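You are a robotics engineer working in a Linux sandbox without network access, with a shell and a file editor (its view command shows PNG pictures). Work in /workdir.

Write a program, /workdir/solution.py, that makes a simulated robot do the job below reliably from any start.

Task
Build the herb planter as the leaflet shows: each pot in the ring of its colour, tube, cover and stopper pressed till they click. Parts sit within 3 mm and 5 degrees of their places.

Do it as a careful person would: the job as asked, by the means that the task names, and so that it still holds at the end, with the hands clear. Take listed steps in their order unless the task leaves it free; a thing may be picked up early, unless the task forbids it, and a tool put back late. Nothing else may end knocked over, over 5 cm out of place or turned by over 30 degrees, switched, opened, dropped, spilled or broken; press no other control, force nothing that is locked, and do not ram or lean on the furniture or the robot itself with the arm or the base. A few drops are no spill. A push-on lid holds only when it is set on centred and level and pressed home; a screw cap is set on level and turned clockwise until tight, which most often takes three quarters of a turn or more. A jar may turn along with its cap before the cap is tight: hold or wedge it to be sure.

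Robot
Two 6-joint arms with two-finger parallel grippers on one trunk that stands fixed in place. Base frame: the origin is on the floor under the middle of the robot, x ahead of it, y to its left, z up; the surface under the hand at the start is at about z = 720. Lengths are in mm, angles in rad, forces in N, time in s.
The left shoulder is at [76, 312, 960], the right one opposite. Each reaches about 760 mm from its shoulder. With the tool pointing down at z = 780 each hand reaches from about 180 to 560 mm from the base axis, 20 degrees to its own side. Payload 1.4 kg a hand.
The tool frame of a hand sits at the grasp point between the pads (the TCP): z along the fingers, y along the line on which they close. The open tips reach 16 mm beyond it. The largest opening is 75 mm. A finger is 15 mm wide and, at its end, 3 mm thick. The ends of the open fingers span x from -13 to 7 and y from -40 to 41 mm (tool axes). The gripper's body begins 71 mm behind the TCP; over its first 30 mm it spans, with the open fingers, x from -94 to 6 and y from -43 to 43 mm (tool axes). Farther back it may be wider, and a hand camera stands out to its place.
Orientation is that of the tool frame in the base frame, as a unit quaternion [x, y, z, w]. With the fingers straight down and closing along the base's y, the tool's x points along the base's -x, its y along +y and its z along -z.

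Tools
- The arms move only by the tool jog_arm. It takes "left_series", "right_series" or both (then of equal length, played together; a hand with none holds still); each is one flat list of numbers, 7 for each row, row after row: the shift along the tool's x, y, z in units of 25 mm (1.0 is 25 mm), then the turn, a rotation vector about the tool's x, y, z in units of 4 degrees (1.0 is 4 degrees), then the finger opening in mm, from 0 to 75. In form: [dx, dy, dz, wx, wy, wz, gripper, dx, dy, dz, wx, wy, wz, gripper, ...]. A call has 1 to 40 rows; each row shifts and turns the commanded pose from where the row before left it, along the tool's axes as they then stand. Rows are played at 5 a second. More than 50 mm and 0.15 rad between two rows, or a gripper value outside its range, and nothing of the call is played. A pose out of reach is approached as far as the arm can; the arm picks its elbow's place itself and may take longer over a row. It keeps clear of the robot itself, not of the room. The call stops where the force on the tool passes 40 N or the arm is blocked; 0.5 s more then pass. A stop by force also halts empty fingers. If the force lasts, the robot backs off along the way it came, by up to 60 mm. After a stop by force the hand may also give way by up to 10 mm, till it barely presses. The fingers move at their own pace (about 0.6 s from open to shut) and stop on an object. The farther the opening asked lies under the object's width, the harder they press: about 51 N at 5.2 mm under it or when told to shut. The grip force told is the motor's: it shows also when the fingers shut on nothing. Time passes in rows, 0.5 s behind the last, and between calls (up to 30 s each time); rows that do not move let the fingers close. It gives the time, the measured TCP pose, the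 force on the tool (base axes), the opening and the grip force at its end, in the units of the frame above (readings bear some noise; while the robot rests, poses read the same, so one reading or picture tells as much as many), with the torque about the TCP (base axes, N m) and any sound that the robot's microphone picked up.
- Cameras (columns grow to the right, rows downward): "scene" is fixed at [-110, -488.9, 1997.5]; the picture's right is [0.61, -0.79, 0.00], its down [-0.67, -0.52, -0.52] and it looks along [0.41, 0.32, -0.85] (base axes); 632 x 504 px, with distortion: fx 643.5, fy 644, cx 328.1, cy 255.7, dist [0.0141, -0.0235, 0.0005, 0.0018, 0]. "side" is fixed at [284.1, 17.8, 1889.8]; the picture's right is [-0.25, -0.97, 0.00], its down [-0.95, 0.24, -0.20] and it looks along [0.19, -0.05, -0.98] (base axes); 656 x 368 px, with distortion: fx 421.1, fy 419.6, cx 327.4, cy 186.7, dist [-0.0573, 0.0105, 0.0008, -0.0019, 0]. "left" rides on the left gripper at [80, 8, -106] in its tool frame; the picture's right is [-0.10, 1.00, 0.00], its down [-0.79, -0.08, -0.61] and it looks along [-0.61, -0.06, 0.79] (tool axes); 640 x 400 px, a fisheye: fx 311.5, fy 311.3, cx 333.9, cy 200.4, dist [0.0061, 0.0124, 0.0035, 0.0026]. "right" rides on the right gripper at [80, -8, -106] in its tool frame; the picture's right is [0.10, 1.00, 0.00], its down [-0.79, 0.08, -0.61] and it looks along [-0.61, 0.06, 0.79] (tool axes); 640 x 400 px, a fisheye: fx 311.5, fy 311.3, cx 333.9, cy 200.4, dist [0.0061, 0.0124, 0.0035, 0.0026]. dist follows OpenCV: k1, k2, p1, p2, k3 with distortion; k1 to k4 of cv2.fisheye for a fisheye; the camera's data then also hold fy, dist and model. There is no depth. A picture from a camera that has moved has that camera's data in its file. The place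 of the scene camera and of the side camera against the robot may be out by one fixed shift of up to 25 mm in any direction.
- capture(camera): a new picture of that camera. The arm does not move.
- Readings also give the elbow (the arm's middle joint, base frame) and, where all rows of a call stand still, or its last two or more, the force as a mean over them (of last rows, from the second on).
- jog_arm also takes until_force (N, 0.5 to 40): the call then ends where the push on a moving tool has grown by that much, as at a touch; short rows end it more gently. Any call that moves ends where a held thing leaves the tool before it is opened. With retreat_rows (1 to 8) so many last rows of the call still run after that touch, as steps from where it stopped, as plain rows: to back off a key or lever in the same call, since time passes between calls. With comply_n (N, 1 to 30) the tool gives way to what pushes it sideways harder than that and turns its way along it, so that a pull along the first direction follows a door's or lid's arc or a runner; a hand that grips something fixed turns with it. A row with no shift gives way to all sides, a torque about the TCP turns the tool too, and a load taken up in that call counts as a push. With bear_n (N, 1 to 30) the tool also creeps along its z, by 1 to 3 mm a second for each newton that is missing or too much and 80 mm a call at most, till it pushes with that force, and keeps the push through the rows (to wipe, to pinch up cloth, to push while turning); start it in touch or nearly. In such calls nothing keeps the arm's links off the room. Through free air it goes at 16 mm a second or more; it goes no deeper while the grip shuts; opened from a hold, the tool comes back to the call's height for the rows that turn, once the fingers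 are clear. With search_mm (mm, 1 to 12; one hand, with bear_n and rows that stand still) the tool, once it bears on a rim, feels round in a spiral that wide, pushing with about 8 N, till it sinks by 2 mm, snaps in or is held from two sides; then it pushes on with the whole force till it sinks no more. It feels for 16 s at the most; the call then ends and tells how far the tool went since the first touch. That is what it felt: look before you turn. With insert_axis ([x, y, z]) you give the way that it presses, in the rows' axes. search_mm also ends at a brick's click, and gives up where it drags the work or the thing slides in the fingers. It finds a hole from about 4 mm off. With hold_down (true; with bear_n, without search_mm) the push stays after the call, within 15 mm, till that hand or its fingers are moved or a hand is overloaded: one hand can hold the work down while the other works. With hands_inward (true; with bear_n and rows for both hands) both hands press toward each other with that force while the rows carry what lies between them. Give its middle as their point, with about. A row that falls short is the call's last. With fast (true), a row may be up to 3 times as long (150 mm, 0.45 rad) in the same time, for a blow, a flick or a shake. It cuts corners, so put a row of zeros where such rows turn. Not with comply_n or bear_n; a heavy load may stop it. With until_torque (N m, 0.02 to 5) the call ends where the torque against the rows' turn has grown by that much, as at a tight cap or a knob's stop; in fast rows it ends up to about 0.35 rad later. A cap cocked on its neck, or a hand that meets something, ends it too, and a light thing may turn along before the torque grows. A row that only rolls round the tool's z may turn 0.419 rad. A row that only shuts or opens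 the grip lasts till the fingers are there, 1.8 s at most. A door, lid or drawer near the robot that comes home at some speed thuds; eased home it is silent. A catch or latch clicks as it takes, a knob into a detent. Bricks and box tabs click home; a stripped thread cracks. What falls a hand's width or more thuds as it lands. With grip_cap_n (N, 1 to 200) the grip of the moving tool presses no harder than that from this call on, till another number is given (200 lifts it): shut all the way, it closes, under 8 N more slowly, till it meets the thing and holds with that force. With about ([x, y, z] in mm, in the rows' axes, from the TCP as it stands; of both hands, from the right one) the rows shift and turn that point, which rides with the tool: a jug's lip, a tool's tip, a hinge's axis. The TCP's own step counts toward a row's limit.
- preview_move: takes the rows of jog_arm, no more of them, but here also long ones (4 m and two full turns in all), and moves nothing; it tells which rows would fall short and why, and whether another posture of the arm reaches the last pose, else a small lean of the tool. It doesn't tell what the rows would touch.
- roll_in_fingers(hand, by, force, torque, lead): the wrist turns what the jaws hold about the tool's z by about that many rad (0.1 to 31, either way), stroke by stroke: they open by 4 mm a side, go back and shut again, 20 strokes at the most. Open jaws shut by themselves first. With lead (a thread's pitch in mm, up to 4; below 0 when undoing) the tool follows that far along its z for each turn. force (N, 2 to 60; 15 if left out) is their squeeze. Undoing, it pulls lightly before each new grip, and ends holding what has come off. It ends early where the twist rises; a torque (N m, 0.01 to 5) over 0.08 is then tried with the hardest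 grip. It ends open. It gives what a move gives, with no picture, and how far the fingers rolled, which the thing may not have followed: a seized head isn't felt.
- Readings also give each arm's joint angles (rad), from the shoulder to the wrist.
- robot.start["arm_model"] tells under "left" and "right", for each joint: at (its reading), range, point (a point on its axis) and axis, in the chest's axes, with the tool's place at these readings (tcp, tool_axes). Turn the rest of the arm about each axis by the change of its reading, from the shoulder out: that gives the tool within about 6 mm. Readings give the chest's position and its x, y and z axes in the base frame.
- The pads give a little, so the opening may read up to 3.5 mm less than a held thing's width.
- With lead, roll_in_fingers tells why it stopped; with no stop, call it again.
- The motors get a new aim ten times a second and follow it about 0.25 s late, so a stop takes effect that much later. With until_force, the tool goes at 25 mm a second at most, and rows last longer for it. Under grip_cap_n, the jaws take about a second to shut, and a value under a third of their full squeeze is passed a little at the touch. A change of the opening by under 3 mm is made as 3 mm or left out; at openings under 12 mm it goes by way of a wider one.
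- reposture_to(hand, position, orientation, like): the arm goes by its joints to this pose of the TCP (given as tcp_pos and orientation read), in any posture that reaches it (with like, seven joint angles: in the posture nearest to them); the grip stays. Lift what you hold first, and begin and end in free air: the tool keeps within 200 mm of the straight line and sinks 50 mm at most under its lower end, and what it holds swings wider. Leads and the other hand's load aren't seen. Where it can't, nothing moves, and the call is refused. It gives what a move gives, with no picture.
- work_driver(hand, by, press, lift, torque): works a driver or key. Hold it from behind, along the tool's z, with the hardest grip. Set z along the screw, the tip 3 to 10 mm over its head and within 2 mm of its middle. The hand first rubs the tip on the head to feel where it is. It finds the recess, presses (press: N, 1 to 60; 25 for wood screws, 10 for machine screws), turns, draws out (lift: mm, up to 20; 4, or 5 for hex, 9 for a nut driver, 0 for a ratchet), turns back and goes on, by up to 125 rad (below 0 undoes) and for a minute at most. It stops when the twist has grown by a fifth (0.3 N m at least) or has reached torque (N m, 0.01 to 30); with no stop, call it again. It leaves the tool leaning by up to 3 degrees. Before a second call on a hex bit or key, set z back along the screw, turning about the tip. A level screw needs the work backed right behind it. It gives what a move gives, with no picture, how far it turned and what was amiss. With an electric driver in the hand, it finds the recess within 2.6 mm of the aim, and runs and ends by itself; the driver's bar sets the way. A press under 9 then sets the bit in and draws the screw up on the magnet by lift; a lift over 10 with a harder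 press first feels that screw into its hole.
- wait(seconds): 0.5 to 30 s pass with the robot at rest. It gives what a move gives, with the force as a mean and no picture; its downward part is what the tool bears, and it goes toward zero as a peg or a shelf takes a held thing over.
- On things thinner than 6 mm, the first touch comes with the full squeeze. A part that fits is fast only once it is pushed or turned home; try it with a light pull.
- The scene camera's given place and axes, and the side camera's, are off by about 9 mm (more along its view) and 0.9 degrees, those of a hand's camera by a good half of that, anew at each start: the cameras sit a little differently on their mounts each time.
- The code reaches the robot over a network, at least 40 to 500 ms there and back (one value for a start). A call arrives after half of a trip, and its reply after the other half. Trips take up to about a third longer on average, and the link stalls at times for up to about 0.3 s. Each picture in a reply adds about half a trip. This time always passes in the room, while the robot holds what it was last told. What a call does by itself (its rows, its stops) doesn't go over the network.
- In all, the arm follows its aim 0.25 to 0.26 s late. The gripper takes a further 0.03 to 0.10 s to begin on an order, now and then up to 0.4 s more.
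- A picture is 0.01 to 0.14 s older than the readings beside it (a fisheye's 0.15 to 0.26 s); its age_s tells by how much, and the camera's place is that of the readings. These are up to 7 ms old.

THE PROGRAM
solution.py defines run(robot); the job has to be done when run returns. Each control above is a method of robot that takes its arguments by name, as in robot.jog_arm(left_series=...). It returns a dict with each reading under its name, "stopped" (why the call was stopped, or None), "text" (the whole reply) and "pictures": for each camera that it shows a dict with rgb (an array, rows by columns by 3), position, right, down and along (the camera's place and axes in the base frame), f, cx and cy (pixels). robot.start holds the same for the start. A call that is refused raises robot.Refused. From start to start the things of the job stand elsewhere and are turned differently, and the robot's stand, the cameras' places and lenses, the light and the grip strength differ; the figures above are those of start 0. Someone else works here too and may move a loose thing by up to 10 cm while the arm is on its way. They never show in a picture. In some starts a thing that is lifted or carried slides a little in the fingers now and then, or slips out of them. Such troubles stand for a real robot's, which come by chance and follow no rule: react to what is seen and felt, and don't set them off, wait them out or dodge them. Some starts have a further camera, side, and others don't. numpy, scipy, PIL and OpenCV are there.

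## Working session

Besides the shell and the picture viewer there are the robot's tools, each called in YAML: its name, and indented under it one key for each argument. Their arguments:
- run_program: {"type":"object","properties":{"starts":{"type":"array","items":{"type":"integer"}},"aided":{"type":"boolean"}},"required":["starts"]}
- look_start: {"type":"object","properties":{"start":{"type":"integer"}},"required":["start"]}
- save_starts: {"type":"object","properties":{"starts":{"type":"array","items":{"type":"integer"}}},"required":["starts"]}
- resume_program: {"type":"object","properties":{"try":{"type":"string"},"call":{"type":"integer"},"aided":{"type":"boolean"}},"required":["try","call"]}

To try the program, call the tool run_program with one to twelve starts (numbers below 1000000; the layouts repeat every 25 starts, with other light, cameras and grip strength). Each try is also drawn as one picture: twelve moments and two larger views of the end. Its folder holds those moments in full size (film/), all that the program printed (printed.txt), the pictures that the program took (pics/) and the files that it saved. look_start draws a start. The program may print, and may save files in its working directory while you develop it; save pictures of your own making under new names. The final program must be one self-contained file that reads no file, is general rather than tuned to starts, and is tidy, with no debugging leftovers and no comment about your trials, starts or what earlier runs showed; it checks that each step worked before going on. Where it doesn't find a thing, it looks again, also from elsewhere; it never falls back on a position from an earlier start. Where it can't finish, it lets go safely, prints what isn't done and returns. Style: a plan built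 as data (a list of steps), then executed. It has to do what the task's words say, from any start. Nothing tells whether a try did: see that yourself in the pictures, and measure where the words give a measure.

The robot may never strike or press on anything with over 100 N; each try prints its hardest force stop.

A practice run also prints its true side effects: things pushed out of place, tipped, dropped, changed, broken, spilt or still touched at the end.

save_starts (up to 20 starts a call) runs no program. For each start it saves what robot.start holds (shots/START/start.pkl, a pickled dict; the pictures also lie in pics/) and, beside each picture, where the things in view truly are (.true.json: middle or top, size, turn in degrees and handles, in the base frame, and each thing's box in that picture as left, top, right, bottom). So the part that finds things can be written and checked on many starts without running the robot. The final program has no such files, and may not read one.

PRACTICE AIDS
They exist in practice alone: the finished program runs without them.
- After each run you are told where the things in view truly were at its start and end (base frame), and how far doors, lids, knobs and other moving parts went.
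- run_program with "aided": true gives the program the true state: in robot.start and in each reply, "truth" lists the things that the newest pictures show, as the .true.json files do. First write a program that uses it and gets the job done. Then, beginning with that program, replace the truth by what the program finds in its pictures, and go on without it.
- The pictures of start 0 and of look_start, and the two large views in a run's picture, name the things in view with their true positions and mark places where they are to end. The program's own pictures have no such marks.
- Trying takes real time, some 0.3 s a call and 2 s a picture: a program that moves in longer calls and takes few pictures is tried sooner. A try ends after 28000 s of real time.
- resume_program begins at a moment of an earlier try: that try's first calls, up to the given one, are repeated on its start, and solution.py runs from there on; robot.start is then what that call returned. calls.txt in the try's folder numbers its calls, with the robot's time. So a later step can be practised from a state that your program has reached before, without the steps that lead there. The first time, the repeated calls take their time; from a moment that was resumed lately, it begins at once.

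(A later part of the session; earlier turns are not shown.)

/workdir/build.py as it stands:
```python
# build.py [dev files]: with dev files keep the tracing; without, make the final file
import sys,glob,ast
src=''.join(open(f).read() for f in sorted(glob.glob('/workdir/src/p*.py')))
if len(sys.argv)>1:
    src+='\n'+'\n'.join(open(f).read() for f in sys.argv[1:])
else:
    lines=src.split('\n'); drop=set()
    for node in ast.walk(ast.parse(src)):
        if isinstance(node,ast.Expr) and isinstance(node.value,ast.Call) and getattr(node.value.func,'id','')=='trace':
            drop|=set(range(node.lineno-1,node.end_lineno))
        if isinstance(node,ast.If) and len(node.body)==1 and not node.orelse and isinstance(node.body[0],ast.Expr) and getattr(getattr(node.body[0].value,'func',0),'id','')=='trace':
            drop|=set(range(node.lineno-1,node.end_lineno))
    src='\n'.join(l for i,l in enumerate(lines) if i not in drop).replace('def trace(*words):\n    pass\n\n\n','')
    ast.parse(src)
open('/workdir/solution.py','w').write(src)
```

```bash
cd /workdir && cat src/p6_plan.py
```

```text
# ------------------------------------------------------------------------------------- choosing grasps and paths

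PAD = np.array([-1.5, 0.0, 10.5])
SPINS = np.array([turn(Z, a) for a in np.arange(0, 360, 15) * DEG])
FINGER_POINTS = {side: shape.surface(7) for side, shape in FINGERS.items()}
HAND_POINTS = np.vstack([PALM.surface(19), CAMERA_MOUNT.surface(19)])
PLATFORM = Shape([box((-200, 164), (-430, 430), (790, 860))]
                 + [apply(shift(60, 300 * side), frustum(850, 64, 1007, 64, 12)) for side in SIDE.values()])
# Spheres (x, y, z, radius) in the tool's frame that the robot keeps off its platform.
BUMPERS = np.array([(84, 0, -120, 15), (-42, 0, -178, 32), (-42, 0, -215, 32), (-11, 0, -5, 33), (-83, 53, -60, 12),
                    (-83, -53, -60, 12), (-19, 28, -48, 39), (-19, -28, -48, 39)], float)
SPINE = box((-44,), (0,), (-235, -200, -165, -130))
RAISE = np.array([0, -1, 0, 1, 0, 0])
HOME = ((260, 420, 960), 20, 0)
MEETINGS = np.array([pose(point) @ attitude for attitude in
                     [tool_pose((0, 0, 0), heading * DEG, lean * DEG) @ spin
                      for heading in range(-120, 121, 30) for lean in (15, 35, 55, 75) for spin in SPINS[::2]]
                     for point in box((350, 420, 490), (-110, -20, 70, 160), (850, 910, 970))])

# tool: its pose in the part's frame; width: of the part there; opening: with which the fingers come;
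# cost: how much less it is liked than the best.
Grasp = namedtuple("Grasp", "tool width opening cost")
# A grasp as an arm can use it, with the tool's pose in the base frame.
Choice = namedtuple("Choice", "rating arm grasp tool")


def grasp_at(point, heading, lean, width, cost=0.0):
    return Grasp(tool_pose(point, heading * DEG, lean * DEG) @ pose(-PAD), width, min(75.0, width + 18), cost)


def end_grasps(height, width, leans=(-10, 0, 8, 16, 24, 32, 40, 48, 56)):
    """From above a round part, as it goes into its seat."""
    return [grasp_at((0, 0, height), 0, lean, width, abs(lean - 3) / 50) for lean in leans]


def side_grasps(*places):
    """Across a round part at each (height, width), as it is taken while it lies."""
    return [grasp_at((0, 0, height), 0, 90 * end + lean, width, abs(lean - 10) / 100 + 0.1 * i)
            for i, (height, width) in enumerate(places) for end in (1, -1) for lean in (-12, 0, 12, 24, 36, 48)]


def lengthwise_grasps(length):
    """From end to end of a short round part."""
    return [Grasp(shift(z=length / 2) @ turn(X, np.pi / 2) @ pose(-PAD), length, length + 18, 0.6)]


def wall_grasps(places, width):
    """Astride a wall at each (point, direction of the wall in degrees, cost)."""
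    return [grasp_at(point, heading + flip, lean, width, cost + abs(lean) / 120)
            for point, heading, cost in places for flip in (0, 180) for lean in (-12, 0, 12, 24, 36)]


def station(arm, point, heading, lean):
    """A tool pose given for the left arm (angles in degrees), mirrored for the right one."""
    return tool_pose(np.multiply(point, (1, arm.side, 1)), arm.side * heading * DEG, lean * DEG)


def backed_off(mm):
    return lambda tools: tools @ shift(z=-mm)


def raised(mm):
    return lambda tools: shift(z=mm) @ tools


def narrowed(grasps, slack, cost=0.0):
    return [grasp._replace(opening=grasp.width + slack, cost=grasp.cost + cost) for grasp in grasps]


def skewed(grasps):
    """Grasps that come at a lying part askew; it turns as the fingers close."""
    return [Grasp(pose(pad) @ turn(X, angle * DEG) @ pose(-pad) @ grasp.tool, grasp.width, min(75.0, grasp.width + extra), cost)
            for grasp in grasps for pad in [apply(grasp.tool, PAD)] for side in (1, -1)
            for angle, extra, cost in ((20 * side, 19, grasp.cost), (38 * side, 30, grasp.cost + 1))]


def shallower(grasps, mm):
    return [grasp._replace(tool=grasp.tool @ shift(z=-mm)) for grasp in grasps]


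class Planner:
    """Rates tool poses by the room round the gripper and in the joints, and finds clear paths."""

    def __init__(self, scene, balks):
        self.scene, self.balks = scene, balks
        self.fumbles = Counter()  # for each body, how often a hand has failed to take it over
        self.front = np.inf  # the table is known to reach this near

    def carried(self, arm):
        return [body for body in self.scene.known() if body.parent is arm]

    def obstacles(self, arm=None, without=()):
        things = [(body.shape.padded if body.rolls else body.shape, self.scene.where(body)) for body in self.scene.known()
                  if body not in without and (arm is None or body.holder is not arm)]
        for other in self.scene.arms:
            if arm is not None and other is not arm and other not in without:
                links = link_frames(other.side, other.joints + other.correction)
                things += self.gripper(other.tool, other.opening) + [(FOREARM, links[2]), (WRIST, links[3])]
        return things

    @staticmethod
    def gripper(tool, opening):
        return [(PALM, tool), (CAMERA_MOUNT, tool)] + [(shape, tool @ shift(y=side * opening / 2))
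                                                       for side, shape in FINGERS.items()]

    @staticmethod
    def gaps(poses, points, obstacles, floor=True, far=40.0):
        """For each pose, how far the points that ride on it are from the obstacles and the table."""
        world = carry(poses, points)
        gap = np.minimum(far, world[..., 2] - TABLE) if floor else np.full(world.shape[:2], far)
        for shape, T in obstacles:
            local = apply(inv(T), world)
            near = np.all((local > shape.corners.min(0) - far) & (local < shape.corners.max(0) + far), -1)
            if near.any():
                gap[near] = np.minimum(gap[near], shape.distance(local[near]))
        return gap.min(1)

    def room(self, tools, opening, obstacles, far=20.0, floor=True):
        """Room round the gripper; the coarsely known body of the hand needs more than the fingers."""
        fingers = np.vstack([points + Y * side * opening / 2 for side, points in FINGER_POINTS.items()])
        room = np.minimum(self.gaps(tools, fingers, obstacles, floor, far),
                          self.gaps(tools, HAND_POINTS, obstacles, floor, far + 6) - 6)
        if floor:
            off_platform = (PLATFORM.distance(carry(tools, BUMPERS[:, :3])) - BUMPERS[:, 3]).min(1)
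            room = np.minimum(room, off_platform - 10 * (1 + self.balks["the robot's body"]))
        return room

    def rate(self, arm, tools, opening, obstacles, ways, needed=1.0):
        """From 0 to 2 for tool poses that can be taken and left by the ways (poses to apply); -inf for the others."""
        stages = [tools] + [way(tools) for way in ways]
        margin = np.min([joint_margin(arm.reading_for(stage)) for stage in stages], 0)
        good = np.flatnonzero(margin > 0.07)
        rating = np.full(len(tools), -np.inf)
        if len(good):
            room = np.min([self.room(stage[good], opening, obstacles, 8.0) for stage in
                           [tools] + [(tools + stage) / 2 for stage in stages[1:]] + stages[1:]], 0)
            ease = ramp(margin[good], 0, 0.45) - stretch(arm.reading_for(tools[good]))
            rating[good] = np.where(room > needed, ramp(room, 0, 8) + ease, -np.inf)
        return rating

    def path(self, arm, goal):
        """Joint readings that lead to a goal, round or over the things in the way; None if there is no clear path.

        What the hand carries is kept away from the table's edge where that can be done.
        """
        obstacles = self.obstacles(arm)
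        load = [apply(inv(arm.tool) @ self.scene.where(body), body.shape.points)
                for body in self.scene.known() if body.holder is arm]

        def gaps(qs):
            tools = np.array([forward(arm.side, q + arm.correction) for q in qs])
            return tools, np.min([self.room(tools, max(arm.opening, arm.grip), obstacles, 28.0)]
                                 + [self.gaps(tools, points, obstacles + [(PLATFORM, np.eye(4))], far=28.0) for points in load], 0)

        def nearest(tools):
            return min([self.front + 60] + [carry(tools, points.mean(0)[None])[..., 0].min() for points in load]) if load else 0

        ends, end_gaps = gaps([arm.joints, goal])

        def shortfall(stations):
            if len(stations) < 2:
                return 0
            legs = [np.linspace(a, b, int(np.abs(b - a).max() / 0.05) + 2) for a, b in zip(stations, stations[1:])]
            tools, gap = gaps(np.vstack(legs))
            wanted = end_gaps + 0.2 * norm(tools[:, None, :3, 3] - ends[:, :3, 3]) - 2
            return max(0, (np.minimum(25, wanted.min(1)) - gap).max(), min(12, 0.4 * (nearest(ends) - nearest(tools) - 5)))

        def detours(q, tool):
            ways = [[np.clip(q + RAISE * angle, JOINT_LOW + 0.1, JOINT_HIGH - 0.1)] for angle in (0.12, 0.25, 0.42)]
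            ways += [[arm.reading_for(away(mm)(tool)) for mm in steps]
                     for away in (backed_off, raised) for steps in ((70,), (50, 100, 150))]
            return [([q], 0)] + [([q, *way], shortfall([q, *way])) for way in ways if joint_margin(np.array(way)).min() > 0.05]

        if shortfall([arm.joints, goal]) == 0:
            return [goal]
        best, home = (14, None), arm.reading_for(station(arm, *HOME))
        pairs = sorted(itertools.product(detours(arm.joints, ends[0]), detours(goal, ends[1])),
                       key=lambda pair: norm(pair[0][0][-1] - arm.joints) + norm(pair[1][0][-1] - goal))
        for via, ((up, first), (down, last)) in itertools.product(([], [home]), pairs):
            if max(first, last) < best[0] - 1:
                worst = max(first, last, shortfall([up[-1], *via, down[-1]]))
                if worst < best[0] - 1:
                    best = (worst, up[1:] + via + down[::-1])
        return best[1]

    @staticmethod
    def spacing(tools, other):
        """How far the wrist is from that of the other hand, at each of some tool poses."""
        return norm(carry(tools, SPINE)[:, :, None] - apply(other, SPINE)).min((1, 2))

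    def path_to_view(self, arm, point, distance, used, target, others, slant):
        """A path to where the hand camera has a point in the clear part of its picture; None if there is none.

        The view should differ from the used ones and the tool lean by about the slant (degrees).  It keeps away from
        the other hand at each of its poses, others.
        """
        mount, spacing = arm.camera.local[:3, 3], 148 + 15 * self.balks["the other arm"]
        options = box(np.arange(-180, 180, 15), (-15, 0, 12, 25, 40, 55), distance + np.array([0, 45, 90]), (0, -0.5, 0.5))
        tools = np.array([tool_pose(point, heading * DEG, lean * DEG) @ pose(-unit([-0.37, aside, 0.93]) * d - mount)
                          for heading, lean, d, aside in options])
        readings = arm.reading_for(tools)
        good = np.flatnonzero((joint_margin(readings) > 0.15) & (stretch(readings) < 0.55) & (tools[:, 2, 3] > TABLE + 95)
                              & np.all([self.spacing(tools, other) > spacing for other in others], 0))
        if not len(good):
            return None
        hands = [piece for other in others for piece in self.gripper(other, 75)]
        _, lean, d, aside = options[good].T
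        cost = (d - distance) / 90 + np.abs(lean - slant) / 40 + 1.5 * np.abs(aside)
        cost += 0.3 * np.abs(readings[good] - arm.joints).max(1) + stretch(readings[good])
        for earlier in used:
            cost += 2 * ramp(-norm(tools[good, :3, 0] - earlier[:3, 0]), -1.1, 0)
        eyes = tools[good, :3, :3] @ mount + tools[good, :3, 3]
        for shape, T in self.obstacles(arm, [target]) + hands:
            if shape.distance(apply(inv(T), point + 8 * Z)) > 0:
                cost += 1.5 * (shape.first_hit(apply(inv(T), point + 8 * Z), apply(inv(T), eyes)) < 1)
        order = good[np.argsort(cost)]
        clear = (i for some in np.array_split(order, 1 + len(order) // 40)
                 for i in some[self.room(tools[some], 75, self.obstacles(arm) + hands, 30.0) > 25])
        return next(filter(None, (self.path(arm, readings[i]) for i in itertools.islice(clear, 5))), None)

    def meeting(self, body, giver, held, taker, grasps):
        """Where and how a round part can go from hand to hand: (rating, the giver's tool, the taker's Choice) or None.

        held is the giver's grasp; grasps are those that the taker can go on with.
        """
        pairs, spacing, needed = [], 120 + 25 * self.balks["the other arm"], 2.5 + 2 * min(2, self.fumbles[body])
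        for grasp in grasps:
            tools = SPINS @ grasp.tool
            giving = self.gripper(held.tool, held.width + 6) + [(jaws_shape(held.width), held.tool)]
            taking = self.gripper(np.eye(4), grasp.width) + [(jaws_shape(grasp.width), np.eye(4))]
            coming = np.min([self.room(tools @ shift(z=-mm), grasp.opening, giving, floor=False) for mm in (0, 25, 55)], 0)
            leaving = np.min([self.room(np.linalg.inv(tools) @ held.tool @ shift(z=-mm), held.width + 12, taking, floor=False)
                              for mm in (0, 20, 50)], 0)
            eyes = tools[:, :3, :3] @ taker.camera.local[:3, 3] + tools[:, :3, 3]
            hidden = sum(np.isfinite(shape.first_hit(apply(inv(T), body.shape.centre), apply(inv(T), eyes)))
                         for shape, T in self.gripper(held.tool, held.width + 4))
            room = np.minimum(coming, leaving)
            pairs += [(min(r, 10) / 6 - grasp.cost - 0.7 * h, grasp, tool) for r, h, tool in zip(room, hidden, tools) if r > needed]
        obstacles = self.obstacles(None, [body])
        offered = MEETINGS[joint_margin(giver.reading_for(MEETINGS)) > 0.2]
        offered = offered[joint_margin(giver.reading_for(offered @ shift(z=-50))) > 0.1]
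        options = []
        for worth, grasp, tool in sorted(pairs, key=lambda pair: -pair[0])[:24]:
            taking = offered @ inv(held.tool) @ tool
            readings = np.array([giver.reading_for(offered), taker.reading_for(taking), taker.reading_for(taking @ shift(z=-60))])
            margin = joint_margin(readings).min(0)
            wrists = [T[:, :3, 3] - 166 * T[:, :3, 2] - 44 * T[:, :3, 0] for T in (offered, taking)]
            apart = taker.side * (wrists[1][:, 1] - wrists[0][:, 1])
            looking_down = -(taking[:, :3, :3] @ taker.camera.local[:3, 2])[:, 2]
            rating = (worth + ramp(margin, 0.1, 0.5) + 1.5 * ramp(apart, 120, 260) + ramp(looking_down, 0, 0.8)
                      - 3 * stretch(readings).max(0) - (offered[:, 2, 3] - TABLE) / 200)
            rating[(margin < 0.12) | (apart < spacing)] = -np.inf
            options += [(rating[i], offered[i], Choice(0, taker, grasp, taking[i]))
                        for i in np.argsort(-rating)[:12] if rating[i] > -np.inf]
        for rating, offer, choice in sorted(options, key=lambda option: -option[0])[:150]:
            tools = np.array([offer, offer @ shift(z=-50), choice.tool, choice.tool @ shift(z=-60)])
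            load = self.gaps((offer @ inv(held.tool))[None], body.shape.points, obstacles)
            if min(self.room(tools, 75, obstacles, 35.0).min(), load[0]) > 25:
                return rating, offer, choice
        return None
```

```bash
cd /workdir && export OMP_NUM_THREADS=1 && python build.py && python lint.py; wc solution.py; grep -n -i "trace\b\|trace(\|truth\|_tb\|open(\|pickle\|start [0-9]\|trial\|debug\|TODO" solution.py; cat src/p1_geom.py
```

```text
  2372  14861 122754 solution.py
522:    def trace(self, T, edges):
595:        pixels, normals = self.trace(T, edges)
627:            pixels, normals = self.trace(T, edges)
938:                    score = picture.match(picture.project(points), picture.trace(T, edges)[1], edges[:, COLOUR], gap, hidden)
"""Build the herb planter of the leaflet with two soft arms and their hand cameras.

Lengths are in mm and angles in rad, unless a name says degrees.  A pose is a 4x4 matrix, a twist is
(shift, rotation vector).  PLAN at the end of the file lists the steps; run() executes them.
"""
import copy
import itertools
from collections import Counter, namedtuple
from contextlib import suppress
from functools import cached_property

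import cv2
import numpy as np
from scipy.spatial import ConvexHull
from scipy.spatial.transform import Rotation

# ----------------------------------------------------------------------------------------------- geometry

DEG = np.pi / 180
X, Y, Z = np.eye(3)
DOWN = np.diag([-1.0, 1.0, -1.0, 1.0])
TABLE = 720.0


def trace(*words):
    pass


def rot(v):
    return cv2.Rodrigues(np.asarray(v, float).reshape(3))[0]


def pose(p=(0, 0, 0), R=None):
    T = np.eye(4)
    T[:3, 3] = p
    if R is not None:
        T[:3, :3] = R
    return T


def shift(x=0.0, y=0.0, z=0.0):
    return pose((x, y, z))


def turn(axis, angle):
    return pose(R=rot(axis * angle))


def inv(T):
    return pose(-T[:3, :3].T @ T[:3, 3], T[:3, :3].T)


def apply(T, points):
    return np.asarray(points) @ T[:3, :3].T + T[:3, 3]


def carry(poses, points):
    """Points that ride on each of a stack of poses."""
    return np.einsum("nij,kj->nki", poses[:, :3, :3], points) + poses[:, None, :3, 3]


def norm(v):
    return np.sqrt(np.sum(np.square(v), axis=-1))


def unit(v):
    return np.asarray(v) / (norm(v)[..., None] + 1e-12)


def twist(x):
    return pose(x[:3], rot(x[3:]))


def untwist(T):
    return np.r_[T[:3, 3], Rotation.from_matrix(T[:3, :3]).as_rotvec()]


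def adjoint(T):
    """Matrix that takes a twist given in the frame T into the frame that T is given in."""
    A = np.zeros((6, 6))
    A[:3, :3] = A[3:, 3:] = T[:3, :3]
    A[:3, 3:] = np.cross(T[:3, 3], T[:3, :3].T).T
    return A


def spread(mm, degrees, frame=None):
    """Covariance of a twist, from standard deviations along and about the axes of a frame."""
    C = np.diag(np.r_[np.ones(3) * mm, np.ones(3) * degrees * DEG] ** 2)
    return C if frame is None else adjoint(frame) @ C @ adjoint(frame).T


def angle_between(a, b):
    return float(np.arccos(np.clip(unit(a) @ unit(b), -1, 1)))


def wrap(angle):
    return (angle + np.pi) % (2 * np.pi) - np.pi


def yaw_of(T):
    return float(np.arctan2(T[1, 0], T[0, 0]))


def levelled(T, height):
    return pose((*T[:2, 3], height), rot(Z * yaw_of(T)))


def spun_like(T, model):
    """The pose T, spun about its own z till it is nearest to a model pose."""
    R = T[:3, :3].T @ model[:3, :3]
    return T @ turn(Z, np.arctan2(R[1, 0] - R[0, 1], R[0, 0] + R[1, 1]))


def ramp(x, low, high):
    return np.clip((x - low) / (high - low), 0, 1)


def tool_pose(point, heading, lean):
    """Tool at a point, its fingers leaning from straight down toward a heading."""
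    return pose(point) @ turn(Z, heading) @ turn(Y, -lean) @ DOWN


# --------------------------------------------------------------------------------------------- kinematics

SIDE = {"left": 1, "right": -1}
LINKS = (((60, 300, 960), Z), ((20, 0, 0), Y), ((0, 0, 264), Y), ((245, 0, 60), Y), ((0, 0, -74), X), ((0, 0, 0), Z))
FLANGE = shift(-44, 0, -166.3) @ DOWN
JOINT_LOW = np.array([-2.0, -1.535, 0.035 - np.pi / 2, -1.535 - np.pi / 2, -1.535, -2.059])
JOINT_HIGH = np.array([2.0, 2.059, 3.054 - np.pi / 2, 1.535 - np.pi / 2, 1.535, 2.059])


def joints_from_reading(side, q):
    return np.array([-side * q[0], q[1], q[3] - np.pi / 2, q[4] - np.pi / 2, side * (q[5] - np.pi / 2), side * q[6]])


def reading_from_joints(side, q):
    return [-side * q[0], q[1], 0.0, q[2] + np.pi / 2, q[3] + np.pi / 2, side * q[4] + np.pi / 2, side * q[5]]


def link_frames(side, q):
    T, frames = np.eye(4), []
    for ((x, y, z), axis), angle in zip(LINKS, q):
        T = T @ pose((x, y * side, z), rot(axis * angle))
        frames.append(T)
    return frames


def forward(side, q):
    return link_frames(side, q)[-1] @ FLANGE


def joint_twists(side, q):
    """Base-frame twist of each joint, one to a column."""
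    frames = link_frames(side, q)
    axes = np.array([T[:3, :3] @ axis for T, (_, axis) in zip(frames, LINKS)])
    return np.vstack([np.cross([T[:3, 3] for T in frames], axes).T, axes.T])


def inverse(side, T):
    """Joint angles for a tool pose or a stack of them; NaN where the arm is too short."""
    R = T[..., :3, :3]
    wrist = T[..., :3, 3] - 166.3 * R[..., 2] - 44 * R[..., 0] - [60, 300 * side, 960]
    base = np.arctan2(wrist[..., 1], wrist[..., 0])
    c, s = np.cos(base)[..., None], np.sin(base)[..., None]
    radial, across = c * R[..., 0, :] + s * R[..., 1, :], c * R[..., 1, :] - s * R[..., 0, :]
    pitch = np.arctan2(-radial[..., 2], -R[..., 2, 2])
    r = norm(wrist[..., :2]) - 20 + 74 * np.sin(pitch)
    z = wrist[..., 2] + 74 * np.cos(pitch)
    upper, lower, span = 264, np.hypot(245, 60), np.hypot(r, z)
    span = np.where((span > 120) & (span < upper + lower - 1), span, np.nan)
    shoulder = np.arctan2(r, z) - np.arccos((upper**2 + span**2 - lower**2) / (2 * upper * span))
    elbow = np.pi - np.arccos((upper**2 + lower**2 - span**2) / (2 * upper * lower)) - np.arctan2(245, 60)
    return np.stack([base, shoulder, elbow, pitch - shoulder - elbow, np.arcsin(np.clip(across[..., 2], -1, 1)),
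                     np.arctan2(-across[..., 0], across[..., 1])], -1)


def stretch(q):
    """From 0 to 1, how near an arm is to its full length, where it follows its commands badly."""
    return ramp(-np.nan_to_num(q[..., 2]), 0.5, 1.3)


def joint_margin(q):
    """Angle left to the nearest joint limit; negative for a pose out of reach."""
    return np.nan_to_num(np.minimum(q - JOINT_LOW, JOINT_HIGH - q).min(-1), nan=-1.0)
```

```bash
cd /workdir && cat src/p2_shapes.py
```

```text
# ------------------------------------------------------------------------------------------------- shapes

# Hue, its half width (degrees), saturation range and brightness range (relative to the gripper's grey).
COLOURS = {
    "teal": (164, 24, 0.07, 9, 0.1, 99), "blue": (133, 20, 0.33, 9, 0.3, 99), "purple": (70, 34, 0.18, 9, 0.2, 99),
    "orange": (-32, 18, 0.42, 9, 0.2, 99), "yellow": (-80, 18, 0.45, 9, 0.2, 99), "wood": (-53, 28, 0.12, 1.1, 0.3, 99),
    "red": (3, 20, 0.40, 9, 0.2, 99), "slate": (125, 80, 0.04, 0.42, 0.2, 2.2), "white": (0, 360, -1, 0.26, 1.7, 99),
    "grey": (0, 360, -1, 0.40, 0.1, 1.9),
}
COLOUR_INDEX = {name: i for i, name in enumerate(COLOURS)}
COLOUR_TABLE = np.array(list(COLOURS.values()), np.float32)
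SHADED_TABLE = COLOUR_TABLE * np.array([1, 1.3, 0.6, 1.2, 0.4, 1], np.float32)

# Columns of an edge table: point, tangent, direction away from the coloured side, normals of the two faces
# that meet there (the same one twice for a mark on a face), colour indices of these faces.
POINT, TANGENT, OUT, FACE, OTHER, COLOUR, OTHER_COLOUR = (*(slice(i, i + 3) for i in range(0, 15, 3)), 15, 16)


def edge_table(points, tangent, out, face, other, *colours):
    table = np.empty((len(points), 17))
    for column, value in zip((POINT, TANGENT, OUT, FACE, OTHER), (points, tangent, out, face, other)):
        table[:, column] = value
    table[:, COLOUR:] = [COLOUR_INDEX[colour] for colour in colours]
    return table


def along(a, b, step):
    a, b = np.asarray(a, float), np.asarray(b, float)
    n = max(1, int(norm(b - a) / step))
    return a + (np.arange(n)[:, None] + 0.5) / n * (b - a)


def straight_edge(a, b, face, other, colour, step, out=None):
    out = unit(np.add(face, other)) if out is None else out
    return edge_table(along(a, b, step), unit(np.subtract(b, a)), out, face, other, colour)


def round_edge(centre, radius, out, face, other, colour, step, other_colour=None):
    """Circle about z; the three directions are given as (radial, axial)."""
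    a = np.linspace(0, 2 * np.pi, max(12, int(2 * np.pi * radius / step)), endpoint=False)
    radial = np.stack([np.cos(a), np.sin(a), 0 * a], 1)
    directions = [radial * r + Z * z for r, z in (out, face, other)]
    return edge_table(centre + radius * radial, np.cross(Z, radial), *directions, colour, other_colour or colour)


def box(*ranges):
    return np.array(list(itertools.product(*ranges)), float)


def box_edges(xs, ys, zs, colour, step):
    corners = box(xs, ys, zs)
    edges = []
    for a, b in itertools.combinations(corners, 2):
        if np.count_nonzero(a != b) == 1:
            faces = np.diag(np.sign(a - corners.mean(0)))[a == b]
            edges.append(straight_edge(a, b, *faces, colour, step))
    return edges


def frustum(z0, r0, z1, r1, sides=16):
    a = np.linspace(0, 2 * np.pi, sides, endpoint=False)
    return np.vstack([np.stack([r * np.cos(a), r * np.sin(a), z + 0 * a], 1) for z, r in ((z0, r0), (z1, r1))])


class Shape:
    """A union of convex pieces, with the edges that a camera can see on it.

    The key (colour, point, radius) is a patch by which to spot it.  Each rest (pose, yaws) is a way in which it
    can stand or lie on the plane z = 0, with the turns about the vertical that look different.  A stubby shape has
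    much the same outline either way up, so its shading counts too.
    """

    stubby = topples = False

    def __init__(self, pieces, edges=(), key=None, rests=()):
        self.key, self.rests = key, rests
        self.edges = np.vstack(edges) if len(edges) else np.empty((0, 17))
        self.pieces = pieces
        self.corners = np.vstack(pieces)
        self.centre = (self.corners.min(0) + self.corners.max(0)) / 2
        self.radius = norm(self.corners - self.centre).max()
        planes = [np.unique(ConvexHull(piece).equations.round(5), axis=0) for piece in pieces]
        self.planes = np.array([np.resize(p, (max(map(len, planes)), 4)) for p in planes])

    def surface(self, step):
        """Points on the surface, about a step apart."""
        points = [self.corners]
        for piece in self.pieces:
            for a, b, c in piece[ConvexHull(piece).simplices]:
                n = int(max(norm(b - a), norm(c - a), norm(c - b)) / step * 1.5) + 1
                points.append([a + (b - a) * i / n + (c - a) * j / n for i in range(n + 1) for j in range(n + 1 - i)])
        points = np.vstack(points)
        return points[np.unique(np.round(points / step), axis=0, return_index=True)[1]]

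    @cached_property
    def points(self):
        return self.surface(max(6, self.radius / 9))

    @cached_property
    def padded(self):
        twin = copy.copy(self)
        twin.planes = self.planes - [0, 0, 0, 2.5]
        return twin

    def distance(self, points):
        heights = points @ self.planes[..., :3].reshape(-1, 3).T + self.planes[..., 3].ravel()
        return heights.reshape(*points.shape[:-1], *self.planes.shape[:2]).max(-1).min(-1)

    def crossings(self, eye, points, grow=0.0):
        """Fractions of the way from the eye to each point at which the ray passes each face inward and enters each piece."""
        normals = self.planes[..., :3]
        rate = ((points - eye) @ normals.reshape(-1, 3).T).reshape(len(points), *normals.shape[:2]) + 1e-9
        t = (grow - normals @ eye - self.planes[..., 3]) / rate
        faces = np.where(rate < 0, t, 0)
        enter, leave = faces.max(-1), np.where(rate > 0, t, np.inf).min(-1)
        return faces, np.where(enter < leave, enter, np.inf)

    def first_hit(self, eye, points, grow=0.0):
        return self.crossings(eye, points, grow)[1].min(-1)

    def normals_seen(self, eye, points):
        faces, pieces = self.crossings(eye, points)
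        piece = pieces.argmin(-1)
        return self.planes[piece, faces[np.arange(len(points)), piece].argmax(-1), :3] * np.isfinite(pieces).any(-1)[:, None]

    def outline(self, eye):
        view = unit(eye - self.edges[:, POINT])
        a, b = (np.sum(view * self.edges[:, column], 1) for column in (FACE, OTHER))
        shown = np.where(a == b, a > 0.17, a * b < 0)
        edges = self.edges[shown]
        edges[:, COLOUR] = np.where(a[shown] > 0, edges[:, COLOUR], edges[:, OTHER_COLOUR])
        return edges

    def unhidden_outline(self, eye):
        edges = self.outline(eye)
        hit = self.first_hit(eye, edges[:, POINT] + edges[:, OUT])
        mark = np.all(edges[:, FACE] == edges[:, OTHER], 1)
        return edges[np.where(mark, hit > 0.97, np.isinf(hit))]


class Lathe(Shape):
    """A round part: a profile of (height, radius, colour of the stretch above) about z."""

    def __init__(self, profile, key, extra_pieces=(), extra_edges=(), step=2.0, stands_on_top=False):
        self.height = profile[-1][0]
        self.stubby, self.topples = self.height < 2 * max(r for _, r, _ in profile), self.height > 6 * profile[0][1]
        ring = np.array([(0, 0)] + [(r, z) for z, r, _ in profile] + [(0, self.height)], float)
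        normals = unit(np.diff(ring, axis=0)[:, ::-1] * [1, -1])
        pieces, edges, walls = list(extra_pieces), list(extra_edges), []
        for i, (z, r, tint) in enumerate(profile):
            below, above = normals[i], normals[i + 1]
            bend = below[0] * above[1] - below[1] * above[0]
            if bend > 0.1:
                edges.append(round_edge(Z * z, r, unit(below + above), below, above, profile[max(0, i - 1)][2], step, tint))
            if i + 1 < len(profile) and profile[i + 1][0] > z:
                z1, r1, _ = profile[i + 1]
                pieces.append(frustum(z, r, z1, r1))
                if z1 - z > 2.5:
                    walls += [(*p, *above, COLOUR_INDEX[tint]) for p in along((r, z), (r1, z1), step)]
        self.walls = np.array(walls * 2)
        self.sides = np.repeat([1, -1], len(walls))
        rests = [(np.eye(4), [0.0])] + [(shift(z=self.height) @ turn(Y, np.pi), [0.0])] * stands_on_top
        hull = ConvexHull(ring)
        for ends, (nr, nz, offset) in zip(hull.simplices, hull.equations):
            if nr > 0.5 and np.ptp(ring[ends, 1]) > 0.4 * self.height:
                rests.append((shift(z=-offset) @ turn(Y, np.arctan2(nr, -nz)), np.arange(0, 360, 10) * DEG))
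        super().__init__(pieces, edges, key, rests)

    def outline(self, eye):
        r, z, nr, nz, colour = self.walls.T
        cosine = (r - nz * (eye[2] - z) / nr) / (norm(eye[:2]) + 1e-6)
        a = np.arctan2(eye[1], eye[0]) + self.sides * np.arccos(np.clip(cosine, -1, 1))
        c, s = np.cos(a), np.sin(a)
        n = np.stack([nr * c, nr * s, nz], 1)
        walls = np.column_stack([r * c, r * s, z, -nz * c, -nz * s, nr, n, n, -n, colour, colour])
        return np.vstack([super().outline(eye), walls[np.abs(cosine) < 0.98]])


DECK_THICKNESS, DECK_LIP = 16.0, 8.0
PLANTER_HEIGHT = 70.0
RINGS = {"orange": (-48, -16), "purple": (19, -16), "yellow": (86, -16)}
TUBE_HOLE, STOPPER_HOLE = (-100, 22), (-100, -28)
FLOAT_HOLDER = (10, 80, 10)


def deck_shape():
    edges = []
    for colour, (x, y) in RINGS.items():
        edges.append(round_edge((x, y, 0), 31, (1, 0), (0, 1), (0, 1), colour, 5))
        edges.append(round_edge((x, y, 0), 23.5, (-1, 0), (0, 1), (0, 1), colour, 5))
    for (x, y), radius in ((TUBE_HOLE, 13.3), (STOPPER_HOLE, 10.3)):
        edges.append(round_edge((x, y, 0), radius, (-1, 0), (0, 1), (0, 1), "wood", 3))
    corners = np.array([(-125, -58, 0), (125, -58, 0), (125, 58, 0), (-125, 58, 0)], float)
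    for a, b in zip(corners, np.roll(corners, -1, 0)):
        out = np.cross(unit(b - a), Z)
        edges.append(straight_edge(a, b, Z, out, "wood", 7))
    plate, rail = box((-125, 125), (-58, 58), (DECK_LIP - DECK_THICKNESS, 0)), box((-78, 120), (40, 54), (0, 26.5))
    lip = box((-118, 118), (-51, 51), (-DECK_THICKNESS, 0))
    return Shape([plate, rail, lip], edges, ("purple", (*RINGS["purple"], 0), 31),
                 [(shift(z=DECK_THICKNESS), np.arange(0, 360, 4) * DEG)])


def planter_shape():
    xs, ys, zs = (-125, 125), (-58, 58), (0, PLANTER_HEIGHT)
    walls = [box(xs, (s * 52, s * 58), zs) for s in (1, -1)] + [box((s * 119, s * 125), ys, zs) for s in (1, -1)]
    return Shape(walls + [box(xs, ys, (0, 3))], box_edges(xs, ys, zs, "teal", 6), ("teal", (0, 0, 50), 50),
                 [(np.eye(4), np.arange(-178, 2, 4) * DEG)])


def board_shape():
    size = (-135, 135), (-160, 160), (0, 10)
    return Shape([box(*size)], box_edges(*size, "slate", 10), ("slate", (0, 0, 10), 130),
                 [(np.eye(4), np.arange(-132, -45, 3) * DEG)])


def pot_shape(colour):
    profile = [(0, 19, colour), (42, 23, colour), (42, 27, colour), (60.3, 27, colour)]
    plant = [frustum(60, 12, 76, 22, 8), frustum(76, 22, 94, 16, 8)]
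    soil = round_edge(Z * 60.3, 23.9, (-1, 0), (0, 1), (0, 1), colour, 4)
    return Lathe(profile, (colour, (0, 0, 30), 22), plant, [soil], step=3)


def tube_shape():
    profile = [(0, 11), (2.2, 13), (60, 13), (60, 16), (75, 16), (75, 13), (85, 13), (86, 12)]
    return Lathe([(z, r, "white") for z, r in profile], ("white", (0, 0, 43), 13))


def cover_shape():
    profile = [(0, 16.6, "white"), (0.4, 17, "blue"), (10.5, 17, "white"), (45, 17, "white"), (49, 14, "white")]
    band = round_edge(Z * 10.5, 17, (0, 1), (1, 0), (1, 0), "blue", 2)
    return Lathe(profile, ("blue", (0, 0, 6), 16), extra_edges=[band], stands_on_top=True)


def stopper_shape():
    profile = [(0, 8.7), (1.3, 10), (9.3, 10), (9.3, 13.5), (21, 13.5), (23, 11)]
    return Lathe([(z, r, "blue") for z, r in profile], ("blue", (0, 0, 14), 11), stands_on_top=True)


def float_shape():
    cork = [(0, 7.7, "wood"), (0.8, 8.5, "wood"), (35.3, 8.5, "wood"), (38, 6, "wood")]
    profile = cork + [(38, 3, "red"), (84, 3, "red"), (84, 7, "red"), (96.5, 7, "red"), (98, 5.5, "red")]
    return Lathe(profile, ("red", (0, 0, 91), 7))


def cups_shape():
    """The two low holders that stand on the parts board, in its frame."""
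    return Shape([frustum(0, 14, 10, 14) + FLOAT_HOLDER, frustum(0, 19.5, 18, 19.5) + (105, 99, 10)])


def finger_pieces(side):
    """One finger, with the middle of its pad at the origin and its back toward side * y."""
    levels = [(16, -6, 5.2, 0, 2.7), (-13.5, -31, 7.3, 0.7, 6.4), (-43, -56, 8, 2.3, 18), (-57, -68, 8, 3, 18)]
    slabs = [box((x0, x1), (side * y0, side * y1), (z,)) for z, x0, x1, y0, y1 in levels]
    return [np.vstack(pair) for pair in zip(slabs, slabs[1:])]


def jaws_shape(opening):
    """Both fingers with the space between them."""
    return Shape([np.vstack([a + Y * opening / 2, b - Y * opening / 2]) for a, b in zip(finger_pieces(1), finger_pieces(-1))])


def open_fingers_shape(opening):
    """The edges that a hand camera sees of its own open fingers."""
    outer = [(5.24, 2.74, 16.13), (7.24, 6.33, -13.49), (8.13, 17.83, -43.2)]
    inner = [(4.77, 0.11, 15.96), (-5.75, 0.07, 15.96), (-18.34, 0.0, 1.28), (-42.29, 1.39, -27.0)]
    edges = []
    for side in (1, -1):
        for line, out, step in ((outer, Y * side, 2.5), (inner, -Y * side, 2.5), ([inner[0], outer[0]], Z, 0.7)):
            line = (np.array(line) + Y * opening / 2) * [1, side, 1]
            edges += [straight_edge(a, b, X, -X, "grey", step, out)[1:-1] for a, b in zip(line, line[1:])]
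    shape = Shape([box((-1, 1), (-1, 1), (-1, 1))], edges)
    shape.unhidden_outline = lambda eye: shape.edges
    return shape


FINGERS = {side: Shape(finger_pieces(side)) for side in (1, -1)}
PALM = Shape([box((-10, 9), (-43, 43), (-72, -50)), box((-94, -60), (-43, 43), (-72, -45)),
              box((-94, 8), (-43, 43), (-82, -60)), apply(shift(-44), frustum(-200, 33, -80, 33, 8))])
CAMERA_MOUNT = Shape([box((64, 104), (-24, 24), (-136, -92)), box((-20, 80), (-20, 20), (-140, -112))])

FOREARM = Shape([np.vstack([box((-35, 35), (-38, 38), (-35, 35)), box((215, 275), (-35, 35), (30, 90))])])
WRIST = Shape([box((-35, 35), (-38, 38), (-105, 30))])
```

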